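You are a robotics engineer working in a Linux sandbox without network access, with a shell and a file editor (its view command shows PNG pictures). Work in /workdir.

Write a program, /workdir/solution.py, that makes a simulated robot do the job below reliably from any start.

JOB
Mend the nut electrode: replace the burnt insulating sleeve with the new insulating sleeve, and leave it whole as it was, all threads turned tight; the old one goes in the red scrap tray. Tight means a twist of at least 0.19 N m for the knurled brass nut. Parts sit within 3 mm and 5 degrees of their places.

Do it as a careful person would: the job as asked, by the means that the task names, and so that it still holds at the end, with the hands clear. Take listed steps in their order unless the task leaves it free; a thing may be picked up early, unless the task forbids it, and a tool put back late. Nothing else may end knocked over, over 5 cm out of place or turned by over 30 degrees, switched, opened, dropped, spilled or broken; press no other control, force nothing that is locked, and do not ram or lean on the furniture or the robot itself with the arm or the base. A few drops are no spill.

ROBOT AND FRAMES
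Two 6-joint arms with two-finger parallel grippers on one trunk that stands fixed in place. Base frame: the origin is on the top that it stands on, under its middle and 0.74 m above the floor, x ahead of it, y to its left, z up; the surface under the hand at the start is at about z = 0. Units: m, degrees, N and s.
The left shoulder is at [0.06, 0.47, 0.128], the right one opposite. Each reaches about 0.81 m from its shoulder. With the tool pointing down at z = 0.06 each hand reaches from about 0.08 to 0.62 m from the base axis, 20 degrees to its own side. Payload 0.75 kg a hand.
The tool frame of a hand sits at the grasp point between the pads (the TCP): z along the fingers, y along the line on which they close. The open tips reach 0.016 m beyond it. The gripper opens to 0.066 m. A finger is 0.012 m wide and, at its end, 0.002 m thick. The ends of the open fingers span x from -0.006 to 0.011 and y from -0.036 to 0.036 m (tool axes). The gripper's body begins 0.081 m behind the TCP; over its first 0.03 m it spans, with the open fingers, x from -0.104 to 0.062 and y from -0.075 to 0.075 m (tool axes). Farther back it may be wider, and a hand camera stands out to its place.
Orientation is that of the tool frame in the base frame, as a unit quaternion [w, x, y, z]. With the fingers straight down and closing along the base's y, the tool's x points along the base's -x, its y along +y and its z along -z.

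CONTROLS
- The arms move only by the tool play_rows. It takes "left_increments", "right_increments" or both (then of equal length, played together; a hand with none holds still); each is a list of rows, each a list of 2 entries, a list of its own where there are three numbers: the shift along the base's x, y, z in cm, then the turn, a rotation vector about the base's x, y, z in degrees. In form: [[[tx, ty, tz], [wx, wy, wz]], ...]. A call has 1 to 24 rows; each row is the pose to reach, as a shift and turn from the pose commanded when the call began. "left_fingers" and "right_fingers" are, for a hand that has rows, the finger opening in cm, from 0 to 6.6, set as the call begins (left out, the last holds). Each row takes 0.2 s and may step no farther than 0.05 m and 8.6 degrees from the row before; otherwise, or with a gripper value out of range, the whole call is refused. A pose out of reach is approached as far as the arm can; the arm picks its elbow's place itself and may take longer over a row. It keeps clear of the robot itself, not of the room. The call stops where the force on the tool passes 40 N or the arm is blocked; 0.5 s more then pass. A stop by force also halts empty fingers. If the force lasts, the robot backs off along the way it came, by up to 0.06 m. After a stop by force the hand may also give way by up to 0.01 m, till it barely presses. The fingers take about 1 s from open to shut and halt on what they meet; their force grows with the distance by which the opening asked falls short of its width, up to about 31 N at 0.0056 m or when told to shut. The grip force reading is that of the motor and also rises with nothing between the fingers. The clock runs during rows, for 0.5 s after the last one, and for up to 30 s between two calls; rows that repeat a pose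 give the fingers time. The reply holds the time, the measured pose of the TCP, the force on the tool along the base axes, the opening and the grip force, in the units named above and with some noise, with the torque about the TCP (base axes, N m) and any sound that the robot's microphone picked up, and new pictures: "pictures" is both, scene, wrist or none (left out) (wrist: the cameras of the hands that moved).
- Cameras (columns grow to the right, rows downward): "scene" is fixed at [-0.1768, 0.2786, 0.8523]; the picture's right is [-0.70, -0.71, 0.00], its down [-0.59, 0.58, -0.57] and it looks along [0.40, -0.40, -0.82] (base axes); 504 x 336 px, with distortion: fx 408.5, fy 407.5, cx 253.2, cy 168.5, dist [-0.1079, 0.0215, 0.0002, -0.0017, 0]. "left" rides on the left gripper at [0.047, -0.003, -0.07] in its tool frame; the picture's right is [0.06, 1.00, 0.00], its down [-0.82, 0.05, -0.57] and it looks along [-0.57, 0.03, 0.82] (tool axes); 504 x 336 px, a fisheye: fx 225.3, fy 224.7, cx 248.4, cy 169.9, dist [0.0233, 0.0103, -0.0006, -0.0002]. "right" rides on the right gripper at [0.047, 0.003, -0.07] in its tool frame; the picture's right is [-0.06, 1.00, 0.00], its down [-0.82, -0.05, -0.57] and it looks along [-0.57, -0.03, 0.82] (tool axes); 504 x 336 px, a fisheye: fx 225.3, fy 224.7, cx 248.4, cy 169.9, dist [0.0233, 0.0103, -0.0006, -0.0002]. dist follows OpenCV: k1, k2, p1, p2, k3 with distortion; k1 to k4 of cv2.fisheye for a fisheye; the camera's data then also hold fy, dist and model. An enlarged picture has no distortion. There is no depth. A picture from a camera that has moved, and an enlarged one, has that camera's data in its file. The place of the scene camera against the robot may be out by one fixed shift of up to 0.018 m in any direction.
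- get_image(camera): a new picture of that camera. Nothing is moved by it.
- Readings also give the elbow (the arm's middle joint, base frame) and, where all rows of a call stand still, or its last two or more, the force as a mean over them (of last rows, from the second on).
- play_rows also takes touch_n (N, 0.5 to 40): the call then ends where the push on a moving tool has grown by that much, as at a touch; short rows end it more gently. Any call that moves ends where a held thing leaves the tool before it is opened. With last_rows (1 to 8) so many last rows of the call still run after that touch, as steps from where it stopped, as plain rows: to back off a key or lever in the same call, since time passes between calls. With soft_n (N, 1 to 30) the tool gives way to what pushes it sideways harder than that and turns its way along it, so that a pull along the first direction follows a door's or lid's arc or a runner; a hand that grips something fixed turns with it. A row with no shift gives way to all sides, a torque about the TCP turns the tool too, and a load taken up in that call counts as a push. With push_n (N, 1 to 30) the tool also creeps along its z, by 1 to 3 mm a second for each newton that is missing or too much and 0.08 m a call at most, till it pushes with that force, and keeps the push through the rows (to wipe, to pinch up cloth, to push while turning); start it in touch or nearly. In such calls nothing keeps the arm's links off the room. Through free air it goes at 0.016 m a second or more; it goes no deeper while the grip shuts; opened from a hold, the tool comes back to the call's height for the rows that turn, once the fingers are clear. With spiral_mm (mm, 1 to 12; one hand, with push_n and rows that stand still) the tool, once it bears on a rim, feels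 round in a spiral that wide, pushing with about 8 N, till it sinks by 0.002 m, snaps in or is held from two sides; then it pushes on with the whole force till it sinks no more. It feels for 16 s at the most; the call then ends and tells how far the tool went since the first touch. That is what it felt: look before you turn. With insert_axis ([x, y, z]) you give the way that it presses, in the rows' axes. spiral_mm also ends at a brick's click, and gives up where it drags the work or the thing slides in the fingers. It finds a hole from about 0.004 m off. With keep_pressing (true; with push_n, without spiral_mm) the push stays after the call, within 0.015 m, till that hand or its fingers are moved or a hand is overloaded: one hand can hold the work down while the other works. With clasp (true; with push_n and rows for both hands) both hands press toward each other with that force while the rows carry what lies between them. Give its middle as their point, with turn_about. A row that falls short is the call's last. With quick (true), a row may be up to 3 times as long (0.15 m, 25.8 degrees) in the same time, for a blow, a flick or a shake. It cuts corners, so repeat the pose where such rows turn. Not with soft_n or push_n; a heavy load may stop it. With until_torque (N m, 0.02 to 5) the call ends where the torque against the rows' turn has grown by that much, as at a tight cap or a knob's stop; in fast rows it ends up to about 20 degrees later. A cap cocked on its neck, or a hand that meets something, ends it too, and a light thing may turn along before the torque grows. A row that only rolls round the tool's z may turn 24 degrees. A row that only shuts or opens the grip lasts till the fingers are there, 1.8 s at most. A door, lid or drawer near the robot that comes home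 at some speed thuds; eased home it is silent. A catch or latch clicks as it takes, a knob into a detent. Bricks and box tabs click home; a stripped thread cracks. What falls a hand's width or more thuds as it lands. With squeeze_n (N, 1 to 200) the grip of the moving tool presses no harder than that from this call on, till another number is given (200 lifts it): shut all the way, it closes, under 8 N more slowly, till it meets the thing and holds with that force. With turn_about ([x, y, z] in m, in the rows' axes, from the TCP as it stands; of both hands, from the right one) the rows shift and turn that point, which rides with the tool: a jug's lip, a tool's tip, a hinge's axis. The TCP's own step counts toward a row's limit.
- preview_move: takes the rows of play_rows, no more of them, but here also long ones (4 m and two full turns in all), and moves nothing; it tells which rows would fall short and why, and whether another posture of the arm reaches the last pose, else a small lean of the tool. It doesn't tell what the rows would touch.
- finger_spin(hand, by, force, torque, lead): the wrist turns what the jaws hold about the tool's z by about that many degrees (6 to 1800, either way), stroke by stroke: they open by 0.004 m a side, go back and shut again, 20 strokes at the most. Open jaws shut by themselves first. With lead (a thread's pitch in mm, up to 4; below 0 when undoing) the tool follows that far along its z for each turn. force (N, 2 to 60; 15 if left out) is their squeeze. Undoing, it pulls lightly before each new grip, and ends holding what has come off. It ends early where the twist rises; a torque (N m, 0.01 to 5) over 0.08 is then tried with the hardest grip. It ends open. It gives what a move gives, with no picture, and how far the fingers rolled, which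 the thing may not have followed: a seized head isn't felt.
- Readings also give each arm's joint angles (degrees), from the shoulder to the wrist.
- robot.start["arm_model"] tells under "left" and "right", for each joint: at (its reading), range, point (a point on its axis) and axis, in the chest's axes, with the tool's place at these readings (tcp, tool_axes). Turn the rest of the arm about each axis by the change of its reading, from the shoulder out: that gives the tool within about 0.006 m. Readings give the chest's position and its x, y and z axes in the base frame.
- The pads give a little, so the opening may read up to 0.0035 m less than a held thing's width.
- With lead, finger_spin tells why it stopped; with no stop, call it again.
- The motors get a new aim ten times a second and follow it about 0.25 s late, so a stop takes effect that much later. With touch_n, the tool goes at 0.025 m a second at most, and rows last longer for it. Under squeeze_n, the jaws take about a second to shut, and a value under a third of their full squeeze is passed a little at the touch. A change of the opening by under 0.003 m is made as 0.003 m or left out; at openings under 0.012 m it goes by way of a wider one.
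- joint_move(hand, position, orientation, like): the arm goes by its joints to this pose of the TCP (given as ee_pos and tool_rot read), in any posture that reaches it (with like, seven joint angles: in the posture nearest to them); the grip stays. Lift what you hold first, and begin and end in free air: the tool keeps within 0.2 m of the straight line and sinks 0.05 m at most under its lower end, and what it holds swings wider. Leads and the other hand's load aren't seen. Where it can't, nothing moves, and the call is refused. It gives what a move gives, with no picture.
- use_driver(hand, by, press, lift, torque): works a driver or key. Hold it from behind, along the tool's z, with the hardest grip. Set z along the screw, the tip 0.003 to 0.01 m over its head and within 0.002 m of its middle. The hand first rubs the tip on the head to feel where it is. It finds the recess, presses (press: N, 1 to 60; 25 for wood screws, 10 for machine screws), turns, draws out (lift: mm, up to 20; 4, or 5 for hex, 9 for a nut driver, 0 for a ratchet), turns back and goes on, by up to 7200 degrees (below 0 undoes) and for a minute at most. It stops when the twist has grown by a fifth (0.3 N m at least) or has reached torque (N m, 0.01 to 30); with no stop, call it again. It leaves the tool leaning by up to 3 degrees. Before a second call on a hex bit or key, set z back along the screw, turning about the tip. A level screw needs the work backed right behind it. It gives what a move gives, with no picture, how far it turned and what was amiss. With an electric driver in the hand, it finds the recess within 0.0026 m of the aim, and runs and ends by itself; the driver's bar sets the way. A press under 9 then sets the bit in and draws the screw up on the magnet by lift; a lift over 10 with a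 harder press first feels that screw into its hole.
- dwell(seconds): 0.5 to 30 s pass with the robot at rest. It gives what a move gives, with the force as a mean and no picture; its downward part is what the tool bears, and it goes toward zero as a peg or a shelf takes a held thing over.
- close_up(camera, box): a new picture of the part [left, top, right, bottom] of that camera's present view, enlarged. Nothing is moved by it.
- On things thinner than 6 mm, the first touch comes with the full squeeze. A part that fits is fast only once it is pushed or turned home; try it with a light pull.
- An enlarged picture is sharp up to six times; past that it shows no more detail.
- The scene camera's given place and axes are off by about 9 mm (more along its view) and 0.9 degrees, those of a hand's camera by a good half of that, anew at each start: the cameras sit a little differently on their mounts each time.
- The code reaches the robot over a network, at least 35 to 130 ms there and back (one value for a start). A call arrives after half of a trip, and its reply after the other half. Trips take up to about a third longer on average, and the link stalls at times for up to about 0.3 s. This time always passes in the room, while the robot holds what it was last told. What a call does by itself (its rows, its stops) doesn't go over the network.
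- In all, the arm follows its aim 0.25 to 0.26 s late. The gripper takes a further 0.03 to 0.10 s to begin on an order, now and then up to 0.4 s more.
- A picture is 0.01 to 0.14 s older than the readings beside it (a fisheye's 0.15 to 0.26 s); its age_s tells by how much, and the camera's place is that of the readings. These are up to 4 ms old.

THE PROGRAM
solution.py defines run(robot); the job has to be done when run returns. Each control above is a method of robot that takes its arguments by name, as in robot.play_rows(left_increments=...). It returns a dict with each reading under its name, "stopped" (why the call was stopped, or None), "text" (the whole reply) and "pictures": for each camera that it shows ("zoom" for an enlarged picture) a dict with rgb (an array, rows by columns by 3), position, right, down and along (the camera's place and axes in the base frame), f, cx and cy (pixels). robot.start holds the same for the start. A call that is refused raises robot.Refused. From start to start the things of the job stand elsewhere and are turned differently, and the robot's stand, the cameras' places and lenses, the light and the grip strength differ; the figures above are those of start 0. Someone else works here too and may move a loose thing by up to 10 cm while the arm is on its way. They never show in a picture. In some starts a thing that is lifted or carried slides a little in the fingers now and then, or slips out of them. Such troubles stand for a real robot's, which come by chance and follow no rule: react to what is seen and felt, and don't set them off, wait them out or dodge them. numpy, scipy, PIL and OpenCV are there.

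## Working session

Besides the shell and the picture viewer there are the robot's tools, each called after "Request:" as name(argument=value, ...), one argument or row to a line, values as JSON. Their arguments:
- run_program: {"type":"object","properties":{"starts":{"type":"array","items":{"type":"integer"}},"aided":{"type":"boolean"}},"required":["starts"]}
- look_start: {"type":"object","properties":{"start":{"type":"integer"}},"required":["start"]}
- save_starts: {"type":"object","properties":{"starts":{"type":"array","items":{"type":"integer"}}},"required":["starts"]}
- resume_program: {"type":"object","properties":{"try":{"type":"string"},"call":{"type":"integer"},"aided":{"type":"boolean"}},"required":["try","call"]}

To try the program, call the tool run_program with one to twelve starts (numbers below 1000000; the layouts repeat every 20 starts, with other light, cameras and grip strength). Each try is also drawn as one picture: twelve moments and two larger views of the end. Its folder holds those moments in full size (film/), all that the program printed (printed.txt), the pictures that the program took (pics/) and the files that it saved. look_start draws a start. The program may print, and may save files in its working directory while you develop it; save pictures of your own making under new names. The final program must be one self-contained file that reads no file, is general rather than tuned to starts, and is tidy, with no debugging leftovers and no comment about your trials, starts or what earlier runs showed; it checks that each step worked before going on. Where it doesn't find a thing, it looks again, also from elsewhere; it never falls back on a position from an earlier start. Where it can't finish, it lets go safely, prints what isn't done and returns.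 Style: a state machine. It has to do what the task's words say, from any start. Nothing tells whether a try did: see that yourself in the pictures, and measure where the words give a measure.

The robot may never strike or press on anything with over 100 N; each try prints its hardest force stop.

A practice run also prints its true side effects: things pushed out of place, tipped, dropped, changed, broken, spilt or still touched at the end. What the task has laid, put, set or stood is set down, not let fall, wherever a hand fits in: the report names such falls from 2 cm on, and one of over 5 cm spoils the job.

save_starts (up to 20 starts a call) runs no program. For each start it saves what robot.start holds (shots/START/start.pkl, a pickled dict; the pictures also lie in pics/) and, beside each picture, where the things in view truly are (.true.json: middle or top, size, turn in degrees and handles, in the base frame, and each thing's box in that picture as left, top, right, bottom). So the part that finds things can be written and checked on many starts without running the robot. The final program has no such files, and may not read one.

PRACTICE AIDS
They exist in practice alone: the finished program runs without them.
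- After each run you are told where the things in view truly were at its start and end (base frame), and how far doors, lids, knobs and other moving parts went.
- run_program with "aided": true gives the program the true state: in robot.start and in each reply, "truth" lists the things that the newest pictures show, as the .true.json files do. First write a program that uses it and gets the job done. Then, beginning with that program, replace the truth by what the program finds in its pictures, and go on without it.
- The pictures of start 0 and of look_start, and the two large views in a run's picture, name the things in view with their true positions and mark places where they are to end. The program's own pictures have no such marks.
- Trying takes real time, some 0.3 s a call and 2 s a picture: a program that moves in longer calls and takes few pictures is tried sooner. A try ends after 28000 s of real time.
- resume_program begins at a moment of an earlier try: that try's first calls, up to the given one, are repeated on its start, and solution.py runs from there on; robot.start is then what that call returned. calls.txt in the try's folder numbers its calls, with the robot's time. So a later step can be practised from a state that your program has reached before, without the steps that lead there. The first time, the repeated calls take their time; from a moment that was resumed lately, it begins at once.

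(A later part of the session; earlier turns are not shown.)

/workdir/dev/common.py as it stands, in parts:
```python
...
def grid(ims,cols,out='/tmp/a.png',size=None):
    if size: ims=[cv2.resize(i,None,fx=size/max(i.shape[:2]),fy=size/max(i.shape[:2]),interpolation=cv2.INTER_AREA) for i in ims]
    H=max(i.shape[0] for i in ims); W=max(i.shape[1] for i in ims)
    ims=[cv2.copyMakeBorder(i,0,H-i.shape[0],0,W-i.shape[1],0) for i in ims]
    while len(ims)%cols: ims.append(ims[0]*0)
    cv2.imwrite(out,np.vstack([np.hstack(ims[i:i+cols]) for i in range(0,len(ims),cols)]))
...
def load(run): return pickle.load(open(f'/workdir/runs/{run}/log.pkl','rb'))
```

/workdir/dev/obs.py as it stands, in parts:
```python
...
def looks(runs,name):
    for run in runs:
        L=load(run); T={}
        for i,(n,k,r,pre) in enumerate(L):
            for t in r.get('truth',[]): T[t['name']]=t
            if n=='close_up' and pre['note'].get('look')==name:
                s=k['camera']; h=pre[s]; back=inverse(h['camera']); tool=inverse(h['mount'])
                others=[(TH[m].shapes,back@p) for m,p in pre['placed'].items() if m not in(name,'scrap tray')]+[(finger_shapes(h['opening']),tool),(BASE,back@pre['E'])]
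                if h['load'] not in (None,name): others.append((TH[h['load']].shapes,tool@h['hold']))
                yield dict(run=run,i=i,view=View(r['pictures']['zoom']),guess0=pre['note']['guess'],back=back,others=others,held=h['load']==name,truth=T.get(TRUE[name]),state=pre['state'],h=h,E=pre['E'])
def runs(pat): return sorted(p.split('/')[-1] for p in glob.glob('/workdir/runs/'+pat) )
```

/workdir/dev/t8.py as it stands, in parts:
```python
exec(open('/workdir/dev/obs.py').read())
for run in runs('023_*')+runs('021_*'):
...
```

Request:
run_program(
  starts=[140,143,145,149,152,153,154,155,156,157,158,159],
  aided=true,
)

```text
start 140: the program ran to its end; ended at 808 s after 678 calls; force stops 0; side effects: none; picture: runs/024_start140/film.png
truly, at the start (base frame, m): new insulating sleeve middle [0.189, 0.099, 0.019], turned -161.0 degrees; black guide pin middle [0.25, 0.02, 0.096], turned -90.0 degrees; copper head middle [0.25, 0.02, 0.087], turned -90.0 degrees; white spatter ring middle [0.25, 0.02, 0.087], turned -90.0 degrees; knurled brass nut middle [0.25, 0.02, 0.07], turned -90.0 degrees; scrap top [0.162, -0.273, 0.004], turned -72.0 degrees; leaflet middle [0.476, 0.051, 0.133], turned -93.0 degrees; pin holder middle [0.27, 0.16, 0.011], turned -90.0 degrees; red scrap tray middle [0.162, -0.273, 0.015], turned -72.0 degrees
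truly, at the end (base frame, m): black guide pin middle [0.25, 0.02, 0.096], turned -107.0 degrees; copper head middle [0.25, 0.02, 0.087], turned -86.0 degrees; white spatter ring middle [0.25, 0.019, 0.087], turned 153.0 degrees; knurled brass nut middle [0.25, 0.02, 0.07], turned -91.0 degrees; burnt insulating sleeve middle [0.171, -0.241, 0.023], turned -99.0 degrees; scrap top [0.162, -0.273, 0.004], turned -72.0 degrees; pin holder middle [0.27, 0.159, 0.011], turned -90.0 degrees; leaflet middle [0.476, 0.051, 0.133], turned -93.0 degrees; red scrap tray middle [0.162, -0.273, 0.015], turned -72.0 degrees
The electrode is mended.
real time 704

start 143: the program ran to its end; ended at 784 s after 673 calls; force stops 0; side effects: none; picture: runs/024_start143/film.png
truly, at the start (base frame, m): new insulating sleeve middle [0.301, 0.213, 0.019], turned 154.0 degrees; black guide pin middle [0.25, 0.02, 0.096], turned -90.0 degrees; copper head middle [0.25, 0.02, 0.087], turned -90.0 degrees; white spatter ring middle [0.25, 0.02, 0.087], turned -90.0 degrees; knurled brass nut middle [0.25, 0.02, 0.07], turned -90.0 degrees; scrap top [0.242, -0.202, 0.004], turned -54.0 degrees; leaflet middle [0.452, 0.003, 0.133], turned -90.0 degrees; pin holder middle [0.27, 0.16, 0.011], turned -90.0 degrees; red scrap tray middle [0.242, -0.202, 0.015], turned -54.0 degrees
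truly, at the end (base frame, m): black guide pin middle [0.25, 0.02, 0.096], turned -91.0 degrees; copper head middle [0.25, 0.02, 0.087], turned -84.0 degrees; white spatter ring middle [0.249, 0.02, 0.087], turned -87.0 degrees; knurled brass nut middle [0.25, 0.02, 0.07], turned -93.0 degrees; burnt insulating sleeve middle [0.241, -0.203, 0.023], turned -105.0 degrees; scrap top [0.242, -0.202, 0.004], turned -54.0 degrees; red scrap tray middle [0.242, -0.202, 0.015], turned -54.0 degrees; pin holder middle [0.268, 0.159, 0.011], turned -90.0 degrees; leaflet middle [0.452, 0.003, 0.133], turned -90.0 degrees
The electrode is mended.
real time 705

start 145: the program ran to its end; ended at 833 s after 694 calls; force stops 0; side effects: none; picture: runs/024_start145/film.png
truly, at the start (base frame, m): new insulating sleeve middle [0.092, 0.22, 0.019], turned 130.0 degrees; black guide pin middle [0.25, 0.02, 0.096], turned -90.0 degrees; copper head middle [0.25, 0.02, 0.087], turned -90.0 degrees; white spatter ring middle [0.25, 0.02, 0.087], turned -90.0 degrees; knurled brass nut middle [0.25, 0.02, 0.07], turned -90.0 degrees; scrap top [0.218, -0.134, 0.004], turned -98.0 degrees; leaflet middle [0.42, -0.007, 0.133], turned -94.0 degrees; pin holder middle [0.27, 0.16, 0.011], turned -90.0 degrees; red scrap tray middle [0.218, -0.134, 0.015], turned -98.0 degrees
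truly, at the end (base frame, m): black guide pin middle [0.25, 0.02, 0.096], turned -82.0 degrees; copper head middle [0.25, 0.02, 0.087], turned -44.0 degrees; white spatter ring middle [0.25, 0.02, 0.087], turned -170.0 degrees; knurled brass nut middle [0.25, 0.02, 0.07], turned -86.0 degrees; burnt insulating sleeve middle [0.214, -0.132, 0.023], turned -97.0 degrees; scrap top [0.219, -0.134, 0.004], turned -98.0 degrees; pin holder middle [0.27, 0.16, 0.011], turned -90.0 degrees; red scrap tray middle [0.219, -0.134, 0.015], turned -98.0 degrees; leaflet middle [0.42, -0.007, 0.133], turned -94.0 degrees
pick_up: the spatter ring isn't where it should be
pick_up: something has been moved
pick_up: something has been moved
The electrode is mended.
real time 753

start 149: the program ran to its end; ended at 809 s after 699 calls; force stops 0; side effects: none; picture: runs/024_start149/film.png
truly, at the start (base frame, m): new insulating sleeve middle [0.198, -0.083, 0.019], turned 25.0 degrees; black guide pin middle [0.25, 0.02, 0.096], turned -90.0 degrees; copper head middle [0.25, 0.02, 0.087], turned -90.0 degrees; white spatter ring middle [0.25, 0.02, 0.087], turned -90.0 degrees; knurled brass nut middle [0.25, 0.02, 0.07], turned -90.0 degrees; scrap top [0.216, -0.296, 0.004], turned -78.0 degrees; pin holder middle [0.27, 0.16, 0.011], turned -90.0 degrees; red scrap tray middle [0.216, -0.296, 0.015], turned -78.0 degrees; leaflet middle [0.469, -0.046, 0.133], turned -85.0 degrees
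truly, at the end (base frame, m): black guide pin middle [0.249, 0.02, 0.096], turned -78.0 degrees; copper head middle [0.249, 0.02, 0.087], turned -91.0 degrees; white spatter ring middle [0.25, 0.02, 0.087], turned -89.0 degrees; knurled brass nut middle [0.25, 0.02, 0.07], turned -98.0 degrees; burnt insulating sleeve middle [0.237, -0.277, 0.023], turned -111.0 degrees; scrap top [0.216, -0.296, 0.004], turned -78.0 degrees; red scrap tray middle [0.216, -0.296, 0.015], turned -78.0 degrees; pin holder middle [0.27, 0.16, 0.011], turned -90.0 degrees; leaflet middle [0.469, -0.046, 0.133], turned -85.0 degrees
The electrode is mended.
real time 656

start 152: the program ran to its end; ended at 876 s after 710 calls; force stops 0; side effects: none; picture: runs/024_start152/film.png
truly, at the start (base frame, m): new insulating sleeve middle [0.327, 0.04, 0.019], turned 58.0 degrees; black guide pin middle [0.25, 0.02, 0.096], turned -90.0 degrees; copper head middle [0.25, 0.02, 0.087], turned -90.0 degrees; white spatter ring middle [0.25, 0.02, 0.087], turned -90.0 degrees; knurled brass nut middle [0.25, 0.02, 0.07], turned -90.0 degrees; scrap top [0.272, -0.207, 0.004], turned -96.0 degrees; leaflet middle [0.479, 0.115, 0.133], turned -86.0 degrees; pin holder middle [0.27, 0.16, 0.011], turned -90.0 degrees; red scrap tray middle [0.272, -0.207, 0.015], turned -96.0 degrees
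truly, at the end (base frame, m): black guide pin middle [0.25, 0.019, 0.096], turned -94.0 degrees; copper head middle [0.25, 0.02, 0.087], turned -89.0 degrees; white spatter ring middle [0.25, 0.019, 0.087], turned -89.0 degrees; knurled brass nut middle [0.25, 0.02, 0.07], turned -151.0 degrees; burnt insulating sleeve middle [0.272, -0.207, 0.023], turned -115.0 degrees; scrap top [0.272, -0.207, 0.004], turned -96.0 degrees; leaflet middle [0.479, 0.115, 0.133], turned -86.0 degrees; red scrap tray middle [0.272, -0.207, 0.015], turned -96.0 degrees; pin holder middle [0.27, 0.16, 0.011], turned -90.0 degrees
holster: the pin holder isn't where it should be
pick_up: the brass nut isn't where it should be
The electrode is mended.
real time 728

start 153: the program ran to its end; ended at 856 s after 680 calls; force stops 0; side effects: none; picture: runs/024_start153/film.png
truly, at the start (base frame, m): new insulating sleeve middle [0.035, 0.114, 0.019], turned -56.0 degrees; black guide pin middle [0.15, 0.02, 0.096], turned -90.0 degrees; copper head middle [0.15, 0.02, 0.087], turned -90.0 degrees; white spatter ring middle [0.15, 0.02, 0.087], turned -90.0 degrees; knurled brass nut middle [0.15, 0.02, 0.07], turned -90.0 degrees; scrap top [0.107, -0.156, 0.004], turned -115.0 degrees; leaflet middle [0.341, 0.07, 0.133], turned -86.0 degrees; pin holder middle [0.17, 0.16, 0.011], turned -90.0 degrees; red scrap tray middle [0.107, -0.156, 0.015], turned -115.0 degrees
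truly, at the end (base frame, m): black guide pin middle [0.15, 0.02, 0.096], turned -90.0 degrees; copper head middle [0.15, 0.02, 0.087], turned 162.0 degrees; white spatter ring middle [0.151, 0.021, 0.087], turned -89.0 degrees; knurled brass nut middle [0.15, 0.02, 0.07], turned -97.0 degrees; burnt insulating sleeve middle [0.109, -0.153, 0.023], turned -89.0 degrees; scrap top [0.107, -0.156, 0.004], turned -115.0 degrees; leaflet middle [0.341, 0.07, 0.133], turned -86.0 degrees; pin holder middle [0.17, 0.16, 0.011], turned -90.0 degrees
The electrode is mended.
real time 676

start 154: the program ran to its end; ended at 826 s after 672 calls; force stops 0; side effects: none; picture: runs/024_start154/film.png
truly, at the start (base frame, m): new insulating sleeve middle [0.082, 0.006, 0.019], turned -145.0 degrees; black guide pin middle [0.3, -0.03, 0.096], turned -90.0 degrees; copper head middle [0.3, -0.03, 0.087], turned -90.0 degrees; white spatter ring middle [0.3, -0.03, 0.087], turned -90.0 degrees; knurled brass nut middle [0.3, -0.03, 0.07], turned -90.0 degrees; scrap top [0.202, -0.185, 0.004], turned -93.0 degrees; pin holder middle [0.32, 0.11, 0.011], turned -90.0 degrees; red scrap tray middle [0.202, -0.185, 0.015], turned -93.0 degrees; leaflet middle [0.512, -0.008, 0.133], turned -93.0 degrees
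truly, at the end (base frame, m): new insulating sleeve middle [0.3, -0.03, 0.069], turned -80.0 degrees; black guide pin middle [0.301, -0.03, 0.096], turned -89.0 degrees; copper head middle [0.3, -0.03, 0.087], turned -91.0 degrees; white spatter ring middle [0.3, -0.031, 0.087], turned -88.0 degrees; knurled brass nut middle [0.3, -0.03, 0.07], turned -27.0 degrees; burnt insulating sleeve middle [0.2, -0.184, 0.023], turned -91.0 degrees; scrap top [0.202, -0.184, 0.004], turned -93.0 degrees; red scrap tray middle [0.202, -0.184, 0.015], turned -93.0 degrees; pin holder middle [0.321, 0.111, 0.011], turned -90.0 degrees; leaflet middle [0.512, -0.008, 0.133], turned -93.0 degrees
pick_up: something has been moved
The electrode is mended.
real time 715

start 155: the program ran to its end; ended at 792 s after 678 calls; force stops 0; side effects: none; picture: runs/024_start155/film.png
truly, at the start (base frame, m): new insulating sleeve middle [0.15, -0.052, 0.019], turned -7.0 degrees; black guide pin middle [0.25, 0.02, 0.096], turned -90.0 degrees; copper head middle [0.25, 0.02, 0.087], turned -90.0 degrees; white spatter ring middle [0.25, 0.02, 0.087], turned -90.0 degrees; knurled brass nut middle [0.25, 0.02, 0.07], turned -90.0 degrees; scrap top [0.177, -0.234, 0.004], turned -104.0 degrees; leaflet middle [0.412, -0.026, 0.133], turned -88.0 degrees; pin holder middle [0.27, 0.16, 0.011], turned -90.0 degrees; red scrap tray middle [0.177, -0.234, 0.015], turned -104.0 degrees
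truly, at the end (base frame, m): black guide pin middle [0.25, 0.02, 0.096], turned -92.0 degrees; copper head middle [0.25, 0.02, 0.087], turned -93.0 degrees; white spatter ring middle [0.249, 0.019, 0.087], turned -138.0 degrees; knurled brass nut middle [0.25, 0.02, 0.07], turned -97.0 degrees; burnt insulating sleeve middle [0.187, -0.209, 0.023], turned -91.0 degrees; scrap top [0.177, -0.234, 0.004], turned -104.0 degrees; pin holder middle [0.271, 0.16, 0.011], turned -90.0 degrees; red scrap tray middle [0.177, -0.234, 0.015], turned -104.0 degrees; leaflet middle [0.412, -0.026, 0.133], turned -88.0 degrees
pick_up: the spatter ring isn't where it should be
The electrode is mended.
real time 647

start 156: the program ran to its end; ended at 632 s after 525 calls; force stops 0; side effects: none; picture: runs/024_start156/film.png
truly, at the start (base frame, m): new insulating sleeve middle [0.198, 0.091, 0.019], turned 109.0 degrees; black guide pin middle [0.25, -0.03, 0.096], turned -90.0 degrees; copper head middle [0.25, -0.03, 0.087], turned -90.0 degrees; white spatter ring middle [0.25, -0.03, 0.087], turned -90.0 degrees; knurled brass nut middle [0.25, -0.03, 0.07], turned -90.0 degrees; scrap top [0.274, -0.344, 0.004], turned -75.0 degrees; leaflet middle [0.421, 0.015, 0.133], turned -86.0 degrees; pin holder middle [0.27, 0.11, 0.011], turned -90.0 degrees; red scrap tray middle [0.274, -0.344, 0.015], turned -75.0 degrees
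truly, at the end (base frame, m): new insulating sleeve middle [0.25, -0.03, 0.069], turned 111.0 degrees; black guide pin middle [0.25, -0.03, 0.096], turned -78.0 degrees; copper head middle [0.25, -0.185, 0.017], turned -145.0 degrees; white spatter ring middle [0.133, -0.079, 0.007], turned -64.0 degrees; knurled brass nut middle [0.191, -0.145, 0.01], turned -171.0 degrees; burnt insulating sleeve middle [0.297, -0.329, 0.023], turned -125.0 degrees; scrap top [0.274, -0.344, 0.004], turned -74.0 degrees; red scrap tray middle [0.274, -0.344, 0.015], turned -74.0 degrees; leaflet middle [0.421, 0.015, 0.133], turned -86.0 degrees; pin holder middle [0.27, 0.11, 0.011], turned -90.0 degrees
pick_up: something has been moved
pick_up: the fingers shut to 0 mm, not on the burnt sleeve
pick_up: the fingers shut to 0 mm, not on the burnt sleeve
pick_up: something has been moved
pick_up: the burnt sleeve isn't where it should be
pick_up: something has been moved
pick_up: something has been moved
pick_up: something has been moved
pick_up: the fingers shut to 0 mm, not on the burnt sleeve
pick_up: something has been moved
pick_up: something has been moved
pick_up: the fingers shut to 0 mm, not on the burnt sleeve
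Not done: the copper head isn't fitted; the brass nut isn't fitted; the spatter ring isn't fitted; the burnt sleeve isn't seen in the tray; the nut isn't tight
real time 512

start 157: the program ran to its end; ended at 797 s after 672 calls; force stops 0; side effects: none; picture: runs/024_start157/film.png
truly, at the start (base frame, m): new insulating sleeve middle [0.129, -0.052, 0.019], turned -131.0 degrees; black guide pin middle [0.3, 0.02, 0.096], turned -90.0 degrees; copper head middle [0.3, 0.02, 0.087], turned -90.0 degrees; white spatter ring middle [0.3, 0.02, 0.087], turned -90.0 degrees; knurled brass nut middle [0.3, 0.02, 0.07], turned -90.0 degrees; scrap top [0.39, -0.249, 0.004], turned -88.0 degrees; leaflet middle [0.484, 0.127, 0.133], turned -98.0 degrees; pin holder middle [0.32, 0.16, 0.011], turned -90.0 degrees; red scrap tray middle [0.39, -0.249, 0.015], turned -88.0 degrees
truly, at the end (base frame, m): black guide pin middle [0.3, 0.021, 0.096], turned -91.0 degrees; copper head middle [0.3, 0.02, 0.087], turned -90.0 degrees; white spatter ring middle [0.301, 0.019, 0.087], turned -91.0 degrees; knurled brass nut middle [0.3, 0.02, 0.07], turned -86.0 degrees; burnt insulating sleeve middle [0.393, -0.251, 0.023], turned -120.0 degrees; scrap top [0.39, -0.249, 0.004], turned -88.0 degrees; red scrap tray middle [0.39, -0.249, 0.015], turned -88.0 degrees; leaflet middle [0.484, 0.127, 0.133], turned -98.0 degrees; pin holder middle [0.319, 0.16, 0.011], turned -90.0 degrees
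fit: the spatter ring isn't where it should be
The electrode is mended.
real time 632

start 158: the program ran to its end; ended at 790 s after 665 calls; force stops 0; side effects: none; picture: runs/024_start158/film.png
truly, at the start (base frame, m): new insulating sleeve middle [0.195, 0.114, 0.019], turned -115.0 degrees; black guide pin middle [0.3, -0.03, 0.096], turned -90.0 degrees; copper head middle [0.3, -0.03, 0.087], turned -90.0 degrees; white spatter ring middle [0.3, -0.03, 0.087], turned -90.0 degrees; knurled brass nut middle [0.3, -0.03, 0.07], turned -90.0 degrees; scrap top [0.17, -0.26, 0.004], turned -95.0 degrees; pin holder middle [0.32, 0.11, 0.011], turned -90.0 degrees; leaflet middle [0.524, -0.069, 0.133], turned -98.0 degrees; red scrap tray middle [0.17, -0.26, 0.015], turned -95.0 degrees
truly, at the end (base frame, m): new insulating sleeve middle [0.3, -0.03, 0.069], turned -113.0 degrees; black guide pin middle [0.3, -0.031, 0.096], turned -92.0 degrees; copper head middle [0.3, -0.031, 0.087], turned -85.0 degrees; white spatter ring middle [0.3, -0.03, 0.087], turned -93.0 degrees; knurled brass nut middle [0.3, -0.03, 0.07], turned -131.0 degrees; burnt insulating sleeve middle [0.183, -0.232, 0.023], turned -87.0 degrees; scrap top [0.171, -0.259, 0.004], turned -95.0 degrees; leaflet middle [0.524, -0.069, 0.133], turned -98.0 degrees; red scrap tray middle [0.171, -0.259, 0.015], turned -95.0 degrees; pin holder middle [0.32, 0.111, 0.011], turned -90.0 degrees
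The electrode is mended.
real time 630

start 159: the program ran to its end; ended at 806 s after 672 calls; force stops 0; side effects: none; picture: runs/024_start159/film.png
truly, at the start (base frame, m): new insulating sleeve middle [0.249, 0.05, 0.019], turned 38.0 degrees; black guide pin middle [0.25, -0.03, 0.096], turned -90.0 degrees; copper head middle [0.25, -0.03, 0.087], turned -90.0 degrees; white spatter ring middle [0.25, -0.03, 0.087], turned -90.0 degrees; knurled brass nut middle [0.25, -0.03, 0.07], turned -90.0 degrees; scrap top [0.141, -0.277, 0.004], turned -98.0 degrees; leaflet middle [0.473, 0.026, 0.133], turned -94.0 degrees; pin holder middle [0.27, 0.11, 0.011], turned -90.0 degrees; red scrap tray middle [0.141, -0.277, 0.015], turned -98.0 degrees
truly, at the end (base frame, m): new insulating sleeve middle [0.25, -0.03, 0.069], turned 36.0 degrees; black guide pin middle [0.25, -0.03, 0.096], turned -92.0 degrees; copper head middle [0.25, -0.03, 0.087], turned -86.0 degrees; white spatter ring middle [0.25, -0.03, 0.087], turned -92.0 degrees; knurled brass nut middle [0.25, -0.03, 0.07], turned -91.0 degrees; burnt insulating sleeve middle [0.15, -0.251, 0.023], turned -91.0 degrees; scrap top [0.141, -0.277, 0.004], turned -98.0 degrees; red scrap tray middle [0.141, -0.277, 0.015], turned -98.0 degrees; leaflet middle [0.473, 0.026, 0.133], turned -94.0 degrees; pin holder middle [0.269, 0.11, 0.011], turned -90.0 degrees
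The electrode is mended.
real time 625
```

```bash
cd /workdir && python3 dev/h1.py '024_*'; grep -n "found\|==\|: " runs/024_start156/trace.txt | sed 's/  */ /g' | cut -c1-170 | sed -n 1,200p | awk -F: '$1>100' | head -60
```

```text
024_start145 74 park spatter ring slid [-0.5  0.1  9.4] tilt 0 -> 0 z 0.0 open 49.3 t 114.4
024_start145 614 pick_up white spatter ring MOVED [0.175, 0.122, 0.007] -> [0.175, 0.194, 0.007] tilt 0 last seen 613 t 713.3
024_start145 616 recover white spatter ring MOVED [0.175, 0.195, 0.007] -> [0.174, 0.208, 0.007] tilt 0 last seen 615 t 714.6
024_start152 447 pick_up knurled brass nut MOVED [0.182, 0.128, 0.01] -> [0.208, 0.199, 0.01] tilt 0 last seen 446 t 559.5
024_start155 389 pick_up white spatter ring MOVED [0.175, 0.121, 0.007] -> [0.152, 0.131, 0.007] tilt 0 last seen 388 t 470.3
024_start155 390 pick_up white spatter ring MOVED [0.152, 0.131, 0.007] -> [0.12, 0.145, 0.007] tilt 0 last seen 389 t 471.3
024_start156 284 scrap burnt sleeve slid [0.5 0.9 2.2] tilt 0 -> 1 z 0.109 open 16.6 t 373.5
105: 275 == lift_clear burnt sleeve t=362
108: 282 == scrap burnt sleeve t=368
112: 303 == pick_up new sleeve t=392
118: 320 == fit new sleeve t=415
127: 352 == pick_up guide pin t=449
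134: 374 == fit guide pin t=470
140: 396 == pick_up copper head t=491
143: 402 found burnt sleeve [ 236.19 -203.98 0. ] was [ 298.7 -326.11] T [0.297, -0.33] z0.004 tilt 0 yaw -126.0
144:pick_up: something has been moved
145: 402 == recover copper head t=505
146: 405 == pick_up burnt sleeve t=508
152:pick_up: the fingers shut to 0 mm, not on the burnt sleeve
153: 419 == recover burnt sleeve t=521
154: 422 == pick_up burnt sleeve t=525
159:pick_up: the fingers shut to 0 mm, not on the burnt sleeve
160: 436 == recover burnt sleeve t=537
161: 439 == pick_up burnt sleeve t=540
164: 442 found burnt sleeve [ 246.69 -263.81 0. ] was [ 241.95 -201.22] T [0.297, -0.33] z0.004 tilt 0 yaw -126.0
165:pick_up: something has been moved
166: 442 == recover burnt sleeve t=542
167: 445 == pick_up burnt sleeve t=545
171:pick_up: the burnt sleeve isn't where it should be
172: 450 == recover burnt sleeve t=548
173: 453 == search burnt sleeve t=552
174: 456 found scrap tray [ 280.74 -343.91 0. ] was [ 271.94 -342.74] T [0.274, -0.344] z0.0 tilt 0 yaw -75.0
176: 457 found burnt sleeve [ 297.56 -326.92 4. ] was False T [0.297, -0.33] z0.004 tilt 0 yaw -126.0
177: 457 == pick_up copper head t=556
180: 460 found burnt sleeve [ 236.2 -204.8 0. ] was [ 297.56 -326.92] T [0.297, -0.33] z0.004 tilt 0 yaw -126.0
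181:pick_up: something has been moved
182: 460 == recover copper head t=561
183: 463 == pick_up burnt sleeve t=565
186: 466 found burnt sleeve [ 240.8 -265.68 0. ] was [ 236.2 -204.8] T [0.297, -0.33] z0.004 tilt 0 yaw -126.0
187:pick_up: something has been moved
188: 466 == recover burnt sleeve t=568
189: 469 == pick_up burnt sleeve t=572
192: 472 found burnt sleeve [ 213.27 -342.85 0. ] was [ 240.8 -265.68] T [0.297, -0.33] z0.004 tilt 0 yaw -126.0
193:pick_up: something has been moved
194: 472 == recover burnt sleeve t=575
195: 475 == pick_up burnt sleeve t=578
201:pick_up: the fingers shut to 0 mm, not on the burnt sleeve
202: 491 == recover burnt sleeve t=595
203: 494 == pick_up copper head t=599
206: 497 found burnt sleeve [ 297.19 -326.98 4. ] was [ 230.4 -315.72] T [0.297, -0.329] z0.004 tilt 0 yaw -125.0
207:pick_up: something has been moved
208: 497 == recover copper head t=601
209: 500 == pick_up copper head t=604
212: 503 found burnt sleeve [ 235.17 -203.45 0. ] was [ 297.19 -326.98] T [0.297, -0.329] z0.004 tilt 0 yaw -125.0
213:pick_up: something has been moved
214: 503 == recover copper head t=605
215: 506 == pick_up burnt sleeve t=609
220:pick_up: the fingers shut to 0 mm, not on the burnt sleeve
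221: 520 == recover burnt sleeve t=622
222: 523 == finish burnt sleeve t=626
223: 525 == report burnt sleeve t=632
224:Not done: the copper head isn't fitted; the brass nut isn't fitted; the spatter ring isn't fitted; the burnt sleeve isn't seen in the tray; the nut isn't tight
```

```bash
cd /workdir && for r in 145 152 154 155 157; do echo "### $r"; grep -B6 -A7 "^[a-z_]*: " runs/024_start$r/trace.txt | grep -v glide | sed 's/  */ /g' | cut -c1-175; done
```

```text
### 145
 602 roll -3 twist 0.43 T [0.25, 0.02] z0.06 tilt 0 yaw -86.0
 608 plate left 0.94 [-0.26 0.11 -0.03 0.32 -0.13 -0.03] E [248.67 19.01]
 609 see brass nut 0.82 [-0. 0.09 -1.63] lean 0.1 at [248.67 19.1 61.37] T [0.25, 0.02] z0.06 tilt 0 yaw -86.0
 609 == pick_up spatter ring t=704
 609 heading -162 twist -89 tilt 0 gap 14 room gap 114 at [167. 120. 20.]
 615 NOT see spatter ring 0.10 [10.7 5.49 -2.28] lean 0.0 at [180.78 126.61 -2.28] T [0.175, 0.195] z0.0 tilt 0 yaw -171.0
pick_up: the spatter ring isn't where it should be
 615 == recover spatter ring t=713
 618 == search spatter ring t=717
 621 plate left 0.96 [ 0.31 0.42 0.57 0.06 0.17 -0.28] E [248.75 18.83]
 622 NOT see spatter ring 0.55 n7 [ 0.22 -4.06 -4.07] lean 5.0 at [248.97 14.77 75.93] T [0.174, 0.208] z0.0 tilt 0 yaw -171.0
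 623 NOT see spatter ring 0.56 n112 [-7.3 -1.25 -4.25] lean 24.2 at [241.46 17.59 75.75] T [0.174, 0.208] z0.0 tilt 0 yaw -171.0
 626 found scrap tray [ 219.03 -137.62 0. ] was [ 212.53 -133.84] T [0.219, -0.134] z0.0 tilt 0 yaw -98.0
 627 NOT see pin holder 0.31 n1 [-3.61 -7.54 0.08] lean 0.1 at [167.66 200.75 0.08] T [0.27, 0.16] z0.0 tilt 0 yaw -90.0
 628 see spatter ring 1.00 n1 [ 0.74 -1.36 -1.3 ] lean 0.1 at [171.74 207.66 -1.3 ] T [0.174, 0.208] z0.0 tilt 0 yaw -171.0
 628 found spatter ring [171.74 207.66 0. ] was False T [0.174, 0.208] z0.0 tilt 0 yaw -171.0
 628 == pick_up spatter ring t=739
 628 heading -67 twist 0 tilt 0 gap 48 room gap 90 at [173. 204. 20.]
 631 see burnt sleeve 0.68 n1 [-2.73 6.67 -2.77] lean 0.1 at [207.22 -0.3 9.23] T [0.214, -0.132] z0.004 tilt 0 yaw -97.0
 631 found burnt sleeve [207.22 -0.3 12. ] was [ 212.78 -132.7 ] T [0.214, -0.132] z0.004 tilt 0 yaw -97.0
pick_up: something has been moved
 631 == recover spatter ring t=743
 634 == pick_up burnt sleeve t=747
 637 heading 28 twist -45 tilt 0 gap 11 room gap 47 at [210. 1. 53.]
 639 found scrap tray [ 222.05 -147.19 0. ] was [ 219.03 -137.62] T [0.219, -0.134] z0.0 tilt 0 yaw -98.0
 640 see burnt sleeve 0.98 n1 [ 0.33 0.79 -2.12] lean 0.1 at [ 214.31 -135.67 1.88] T [0.214, -0.132] z0.004 tilt 0 yaw -97.0
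 640 found burnt sleeve [ 214.31 -135.67 4. ] was [207.22 -0.3 ] T [0.214, -0.132] z0.004 tilt 0 yaw -97.0
pick_up: something has been moved
 640 == recover burnt sleeve t=760
 643 == pick_up spatter ring t=764
 646 heading -67 twist 0 tilt 0 gap 48 room gap 90 at [173. 204. 20.]
 650 see spatter ring 0.97 [-0.63 -2.59 -0.43] lean 0.2 at [171.1 205.07 -0.43] T [0.174, 0.208] z0.0 tilt 0 yaw -171.0
 657 shut spatter ring 49.3 hold [ 3.03 0. 19.92] askew 0 j [ 68. 2. 132. -2. 44. 4.]
 658 == fit spatter ring t=786
### 152
 243 see guide pin held 0.97 [ 0.04 -0.01 -0.24] lean 0.7 at [253.27 18.03 91.89] T [0.25, 0.02] z0.092 tilt 0 yaw -90.0
 244 == holster guide pin t=330
 244 heading -58 twist 0 tilt 1 gap -13 room gap 71 at [260. 147. 55.]
 247 heading -58 twist 0 tilt 1 gap -13 room gap 71 at [260. 147. 55.]
 249 see guide pin held 0.89 [ 0.02 -0.07 -0.13] lean 0.1 at [259.43 148.35 43.5 ] T [0.258, 0.15] z0.043 tilt 0 yaw -82.0
 250 NOT see pin holder 0.26 [11.14 7.54 2.11] lean 0.1 at [270.04 156.85 2.11] T [0.27, 0.16] z0.0 tilt 0 yaw -90.0
holster: the pin holder isn't where it should be
 250 == recover guide pin t=334
 257 == search guide pin t=342
 261 see pin holder 0.94 n1 [ 2.14 -2.26 -0.79] lean 0.3 at [272.15 159.2 -0.79] T [0.27, 0.16] z0.0 tilt 0 yaw -90.0
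 261 found pin holder [272.15 159.2 0. ] was False T [0.27, 0.16] z0.0 tilt 0 yaw -90.0
 261 == holster guide pin t=346
 261 heading -56 twist 0 tilt 0 gap -13 room gap 53 at [274. 157. 55.]
--
 417 see copper head held 0.96 [ 0.1 -0.24 0.56] lean 0.1 at [254.12 18.61 145.69] T [0.252, 0.02] z0.145 tilt 0 yaw -87.0
 442 see copper head 0.86 [ 0.83 -1.09 -0.15] lean 0.3 at [253.22 17.58 69.85] T [0.251, 0.019] z0.07 tilt 0 yaw -87.0
 442 == pick_up brass nut t=552
 442 heading -130 twist -60 tilt 0 gap 10 room gap 145 at [183. 123. 21.]
 448 NOT see brass nut 0.00 [ 0.04 12.5 1.8 ] lean 0.0 at [184.89 137.93 1.8 ] T [0.208, 0.199] z0.0 tilt 0 yaw -149.0
pick_up: the brass nut isn't where it should be
 448 == recover brass nut t=560
 451 == search brass nut t=564
 454 plate left 0.94 [-0.09 -0.35 0.02 0.05 -0.01 -0.03] E [252.43 18.65]
 455 NOT see brass nut 0.39 n9 [-0.74 -1.13 -1.6 ] lean 0.8 at [251.7 17.52 58.4 ] T [0.208, 0.199] z0.0 tilt 0 yaw -149.0
 456 NOT see brass nut 0.51 n144 [-3.03 -0.24 -4.56] lean 6.8 at [249.4 18.41 55.44] T [0.208, 0.199] z0.0 tilt 0 yaw -149.0
 459 found scrap tray [ 274.7 -211.35 0. ] was [ 273.63 -207.79] T [0.272, -0.207] z0.0 tilt 0 yaw -96.0
 461 found scrap tray [ 275.56 -210.01 0. ] was [ 274.7 -211.35] T [0.272, -0.207] z0.0 tilt 0 yaw -96.0
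### 154
 662 see burnt sleeve 0.73 n25 [-4.25 -1.85 -0.52] lean 91.7 at [ 212.84 -252.67 8.48] T [0.2, -0.184] z0.004 tilt 0 yaw -91.0
 662 found burnt sleeve [ 212.84 -252.67 8.48] was False T [0.2, -0.184] z0.004 tilt 0 yaw -91.0
 662 == pick_up burnt sleeve t=802
 662 heading -134 twist 170 tilt 0 gap -8 room gap 83 at [ 190. -277. 19.]
 666 see burnt sleeve 0.67 n1 [ 3.71 -0.56 -3.46] lean 0.2 at [ 193. -178.99 0.54] T [0.2, -0.184] z0.004 tilt 0 yaw -91.0
 666 found burnt sleeve [ 193. -178.99 4. ] was [ 212.84 -252.67] T [0.2, -0.184] z0.004 tilt 0 yaw -91.0
pick_up: something has been moved
 666 == recover burnt sleeve t=811
 669 == finish None t=815
 672 == report None t=826
The electrode is mended.
real time 715
### 155
 608 roll -3 twist 0.44 T [0.25, 0.02] z0.06 tilt 0 yaw -97.0
 614 plate left 0.96 [ 0.05 0.06 -0.2 0.44 0.11 0.05] E [252.8 22.27]
 615 see brass nut 0.84 [-0.01 -0.13 -2.02] lean 0.1 at [252.79 22.14 60.98] T [0.25, 0.02] z0.06 tilt 0 yaw -97.0
 615 == pick_up spatter ring t=705
 615 heading -132 twist -60 tilt 0 gap 11 room gap 82 at [173. 122. 20.]
 621 NOT see spatter ring 0.03 [ 7.63 -9.94 0.73] lean 0.0 at [183.09 114.73 0.73] T [0.12, 0.145] z0.0 tilt 0 yaw -151.0
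pick_up: the spatter ring isn't where it should be
 621 == recover spatter ring t=713
 624 == search spatter ring t=716
 627 plate left 0.96 [-0.12 0.47 -0.23 0.35 0.07 0.11] E [253.01 22.14]
 628 NOT see spatter ring 0.45 n7 [ 0.9 1.24 -1.58] lean 4.8 at [253.91 23.39 86.42] T [0.12, 0.145] z0.0 tilt 0 yaw -151.0
 629 NOT see spatter ring 0.48 n112 [ 5.35 6.63 -0.49] lean 28.6 at [258.35 28.77 95.51] T [0.12, 0.145] z0.0 tilt 0 yaw -151.0
 632 found scrap tray [ 184.2 -237.26 0. ] was [ 176.58 -233.48] T [0.177, -0.234] z0.0 tilt 0 yaw -104.0
 633 see spatter ring 0.94 n1 [ 0.54 0.25 -0.75] lean 0.1 at [120.67 145.03 -0.75] T [0.12, 0.145] z0.0 tilt 0 yaw -151.0
### 157
 635 == fit spatter ring t=751
 635 heading -62 twist -0 tilt 1 gap 4 room gap 39 at [302. 17. 100.]
 638 plate left 0.97 [ 0.16 0.06 -0.24 0.1 -0.04 -0.03] E [300.7 19.72]
 639 see spatter ring held 0.93 [ 0.19 -0.3 0.53] lean 0.6 at [302.46 20.01 144.35] T [0.301, 0.02] z0.144 tilt 0 yaw -92.0
 657 see spatter ring 0.94 [ 0.39 -1.68 2.6 ] lean 0.4 at [301.09 18.04 82.6 ] T [0.301, 0.019] z0.08 tilt 0 yaw -91.0
fit: the spatter ring isn't where it should be
 657 == recover spatter ring t=773
 660 == search spatter ring t=777
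 662 plate left 0.79 [ 0.09 -0.23 -0.29 0.15 -0.09 -0.04] E [300.69 19.74]
 663 see spatter ring 0.96 n7 [ 0.75 -0.63 0.74] lean 1.0 at [301.44 19.11 80.74] T [0.301, 0.019] z0.08 tilt 0 yaw -91.0
 663 == inspect None t=778
 666 == search None t=788
 669 found scrap tray [ 393.45 -253.51 0. ] was False T [0.39, -0.249] z0.0 tilt 0 yaw -88.0
```

```bash
cd /workdir && grep -h "see burnt sleeve\|see guide pin  .* n[0-9]" runs/024_*/trace.txt runs/023_*/trace.txt | grep " n[0-9]" | sed 's/  */ /g' | cut -c1-150 | sort -k5,6 | awk '{print}' | grep -v NOT | head -50; grep -h "see burnt" runs/024_start156/trace.txt | sed 's/  */ /g' | cut -c1-150; cat > dev/v4.py <<'E'
exec(open('/workdir/dev/obs.py').read())
ims=[]
for a in sys.argv[1:]:
    run,i=a.split(':'); L=load(run); n,k,r,pre=L[int(i)]
    p=r['pictures'].get('zoom') or r['pictures'][k['camera']]
    im=np.ascontiguousarray(p['rgb'][:,:,::-1]); im=cv2.resize(im,None,fx=380/max(im.shape[:2]),fy=380/max(im.shape[:2]),interpolation=cv2.INTER_AREA); cv2.putText(im,a,(3,14),0,0.5,(0,255,0)); ims.append(im)
grid(ims,4)
E
python3 dev/v4.py 024_start156:{400,401,402,408,409,410,442,466,472} 024_start145:{630,631} 024_start154:{661,662,666}
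```

```text
 466 see burnt sleeve 0.62 n1 [-1.86 4.57 0.28] lean 0.1 at [ 240.8 -265.68 0.28] T [0.297, -0.33] z0.004 tilt 0 yaw -126.0
 402 see burnt sleeve 0.64 n1 [ 0.16 0.95 -1.55] lean 0.1 at [ 236.19 -203.98 -1.55] T [0.297, -0.33] z0.004 tilt 0 yaw -126.0
 460 see burnt sleeve 0.65 n1 [-0.79 0.66 0.68] lean 0.0 at [ 236.2 -204.8 0.68] T [0.297, -0.33] z0.004 tilt 0 yaw -126.0
 442 see burnt sleeve 0.67 n1 [-0.41 2.39 0.9 ] lean 0.0 at [ 246.69 -263.81 0.9 ] T [0.297, -0.33] z0.004 tilt 0 yaw -126.0
 666 see burnt sleeve 0.67 n1 [ 3.71 -0.56 -3.46] lean 0.2 at [ 193. -178.99 0.54] T [0.2, -0.184] z0.004 tilt 0 yaw -91.0
 631 see burnt sleeve 0.68 n1 [-2.73 6.67 -2.77] lean 0.1 at [207.22 -0.3 9.23] T [0.214, -0.132] z0.004 tilt 0 yaw -97.0
 472 see burnt sleeve 0.72 n1 [ 5.24 -0.77 -1.07] lean 0.1 at [ 213.27 -342.85 -1.07] T [0.297, -0.33] z0.004 tilt 0 yaw -126.0
 503 see burnt sleeve 0.72 n1 [-0.41 1.55 0.07] lean 0.4 at [ 235.17 -203.45 0.07] T [0.297, -0.329] z0.004 tilt 0 yaw -125.0
 662 see burnt sleeve 0.73 n25 [-4.25 -1.85 -0.52] lean 91.7 at [ 212.84 -252.67 8.48] T [0.2, -0.184] z0.004 tilt 0 yaw -91.0
 457 see burnt sleeve 0.95 n25 [-1.16 1.39 -0.46] lean 0.4 at [ 297.56 -326.92 3.54] T [0.297, -0.33] z0.004 tilt 0 yaw -126.0
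 676 see burnt sleeve 0.95 n25 [-0. 1.35 -1.05] lean 0.1 at [ 193.12 -208.76 2.95] T [0.187, -0.209] z0.004 tilt 0 yaw -91.0
 678 see burnt sleeve 0.95 n25 [ 1.03 0.32 -2.95] lean 0.3 at [ 104.28 -152.36 1.05] T [0.109, -0.153] z0.004 tilt 0 yaw -89.0
 497 see burnt sleeve 0.96 n1 [-2.98 5.51 0.63] lean 0.1 at [ 297.19 -326.98 4.63] T [0.297, -0.329] z0.004 tilt 0 yaw -125.0
 692 see burnt sleeve 0.96 n25 [-1.01 -0.61 -3.88] lean 0.2 at [ 214.04 -131.81 0.12] T [0.214, -0.132] z0.004 tilt 0 yaw -97.0
 697 see burnt sleeve 0.96 n25 [-0.21 -0.88 -2.43] lean 0.0 at [ 238.1 -278.08 1.57] T [0.237, -0.277] z0.004 tilt 0 yaw -111.0
 676 see burnt sleeve 0.97 n25 [ 2.41 -1.91 -1.93] lean 0.1 at [ 165.5 -239.29 2.07] T [0.171, -0.241] z0.004 tilt 0 yaw -99.0
 708 see burnt sleeve 0.97 n25 [-2.55 0.75 -0.88] lean 0.3 at [ 275.96 -208.53 3.12] T [0.272, -0.207] z0.004 tilt 0 yaw -115.0
 640 see burnt sleeve 0.98 n1 [ 0.33 0.79 -2.12] lean 0.1 at [ 214.31 -135.67 1.88] T [0.214, -0.132] z0.004 tilt 0 yaw -97.0
 663 see burnt sleeve 0.98 n25 [ 1.92 -1.54 -1.74] lean 0.3 at [ 171.48 -230.5 2.26] T [0.183, -0.232] z0.004 tilt 0 yaw -87.0
 670 see burnt sleeve 0.98 n25 [-0.52 0.71 -1.58] lean 0.7 at [ 151.38 -254.97 2.42] T [0.15, -0.251] z0.004 tilt 0 yaw -91.0
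 671 see burnt sleeve 0.98 n25 [ 1.15 2.23 -2.48] lean 0.2 at [ 242.34 -201.68 1.52] T [0.241, -0.203] z0.004 tilt 0 yaw -105.0
 670 see burnt sleeve 0.99 n25 [-0.51 -0.21 -2.52] lean 0.1 at [ 393.86 -251.72 1.48] T [0.393, -0.251] z0.004 tilt 0 yaw -120.0
 671 see burnt sleeve 0.99 n25 [-0.16 3.03 -2.41] lean 0.1 at [ 214.65 -180.92 1.59] T [0.211, -0.175] z0.004 tilt 0 yaw -91.0
 684 see burnt sleeve 0.99 n25 [-0.92 -2.36 -0.6 ] lean 0.4 at [ 155.27 -128.06 3.4 ] T [0.154, -0.127] z0.004 tilt 0 yaw -81.0
 268 see burnt sleeve 0.88 [ 0.05 0.69 -0.32] lean 0.3 at [248.59 -26.44 49.68] T [0.25, -0.03] z0.05 tilt 0 yaw -90.0
 281 see burnt sleeve held 0.97 [ 0.1 -0.06 -0.02] lean 0.5 at [248.78 -26.77 74.36] T [0.25, -0.03] z0.074 tilt 0 yaw -90.0
 286 see burnt sleeve held 0.94 [-0.01 0. 0.01] lean 0.3 at [ 299.43 -327.48 52.36] T [0.298, -0.331] z0.051 tilt 0 yaw -127.0
 402 see burnt sleeve 0.64 n1 [ 0.16 0.95 -1.55] lean 0.1 at [ 236.19 -203.98 -1.55] T [0.297, -0.33] z0.004 tilt 0 yaw -126.0
 408 NOT see burnt sleeve 0.57 n1 [-0.4 4.92 -1.97] lean 0.0 at [ 243.53 -264.88 -1.97] T [0.297, -0.33] z0.004 tilt 0 yaw -126.0
 409 NOT see burnt sleeve 0.59 n1 [3.71 3.34 3.23] lean 0.3 at [ 192.69 -167.13 3.23] T [0.297, -0.33] z0.004 tilt 0 yaw -126.0
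 411 see burnt sleeve 0.67 [3.45 3.01 0.26] lean 0.1 at [ 239.65 -200.97 0.26] T [0.297, -0.33] z0.004 tilt 0 yaw -126.0
 425 NOT see burnt sleeve 0.60 n1 [ 1.34 2.8 -0.57] lean 0.0 at [ 248.11 -262.73 -0.57] T [0.297, -0.33] z0.004 tilt 0 yaw -126.0
 427 see burnt sleeve 0.68 [ 2.3 -0.25 -1.49] lean 0.2 at [ 241.95 -201.22 -1.49] T [0.297, -0.33] z0.004 tilt 0 yaw -126.0
 442 see burnt sleeve 0.67 n1 [-0.41 2.39 0.9 ] lean 0.0 at [ 246.69 -263.81 0.9 ] T [0.297, -0.33] z0.004 tilt 0 yaw -126.0
 448 NOT see burnt sleeve 0.50 n1 [-3.13 -0.51 1.62] lean 0.1 at [ 202.74 -334.09 1.62] T [0.297, -0.33] z0.004 tilt 0 yaw -126.0
 450 NOT see burnt sleeve 0.32 [ 0.18 -1.27 1.2 ] lean 0.1 at [ 246.86 -265.08 1.2 ] T [0.297, -0.33] z0.004 tilt 0 yaw -126.0
 457 see burnt sleeve 0.95 n25 [-1.16 1.39 -0.46] lean 0.4 at [ 297.56 -326.92 3.54] T [0.297, -0.33] z0.004 tilt 0 yaw -126.0
 460 see burnt sleeve 0.65 n1 [-0.79 0.66 0.68] lean 0.0 at [ 236.2 -204.8 0.68] T [0.297, -0.33] z0.004 tilt 0 yaw -126.0
 466 see burnt sleeve 0.62 n1 [-1.86 4.57 0.28] lean 0.1 at [ 240.8 -265.68 0.28] T [0.297, -0.33] z0.004 tilt 0 yaw -126.0
 472 see burnt sleeve 0.72 n1 [ 5.24 -0.77 -1.07] lean 0.1 at [ 213.27 -342.85 -1.07] T [0.297, -0.33] z0.004 tilt 0 yaw -126.0
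 479 see burnt sleeve 0.69 [ 4.94 13.22 3.14] lean 0.2 at [ 218.21 -329.62 3.14] T [0.297, -0.33] z0.004 tilt 0 yaw -126.0
 481 see burnt sleeve 0.70 [4.7 5.86 1.06] lean 0.1 at [ 222.91 -323.76 1.06] T [0.297, -0.33] z0.004 tilt 0 yaw -126.0
 483 see burnt sleeve 0.73 [7.49 8.04 3.47] lean 0.2 at [ 230.4 -315.72 3.47] T [0.297, -0.33] z0.004 tilt 0 yaw -126.0
 497 see burnt sleeve 0.96 n1 [-2.98 5.51 0.63] lean 0.1 at [ 297.19 -326.98 4.63] T [0.297, -0.329] z0.004 tilt 0 yaw -125.0
 503 see burnt sleeve 0.72 n1 [-0.41 1.55 0.07] lean 0.4 at [ 235.17 -203.45 0.07] T [0.297, -0.329] z0.004 tilt 0 yaw -125.0
 509 NOT see burnt sleeve 0.49 n1 [ 0.17 5.37 -1.09] lean 0.0 at [ 243.46 -264.15 -1.09] T [0.297, -0.329] z0.004 tilt 0 yaw -125.0
 511 see burnt sleeve 0.64 [3.72 2.22 2.31] lean 0.1 at [ 238.89 -201.23 2.31] T [0.297, -0.329] z0.004 tilt 0 yaw -125.0Traceback (most recent call last):
  File "/workdir/dev/v4.py", line 5, in <module>
    p=r['pictures'].get('zoom') or r['pictures'][k['camera']]
                                                 ~^^^^^^^^^^
KeyError: 'camera'
```

View /tmp/a.png

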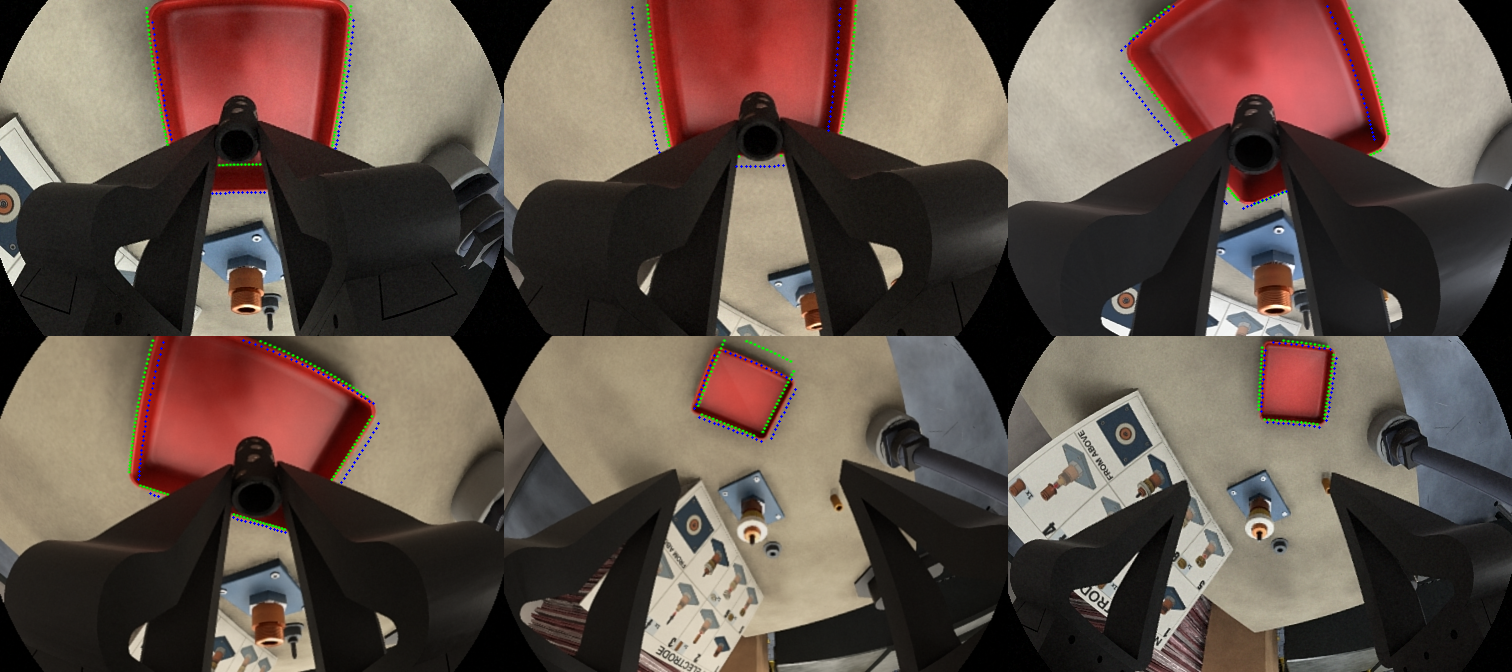

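```bash
cd /workdir && sed -i "s/^    p=r\['pictures'\].*/    if 'camera' not in k: continue\n&/" dev/v4.py && python3 dev/v4.py 024_start156:{400,401,402,407,408,409,411,441,442,471,472,483} 024_start145:{630,631} 024_start154:{660,661,662,666}
```

```text
(no output)
```

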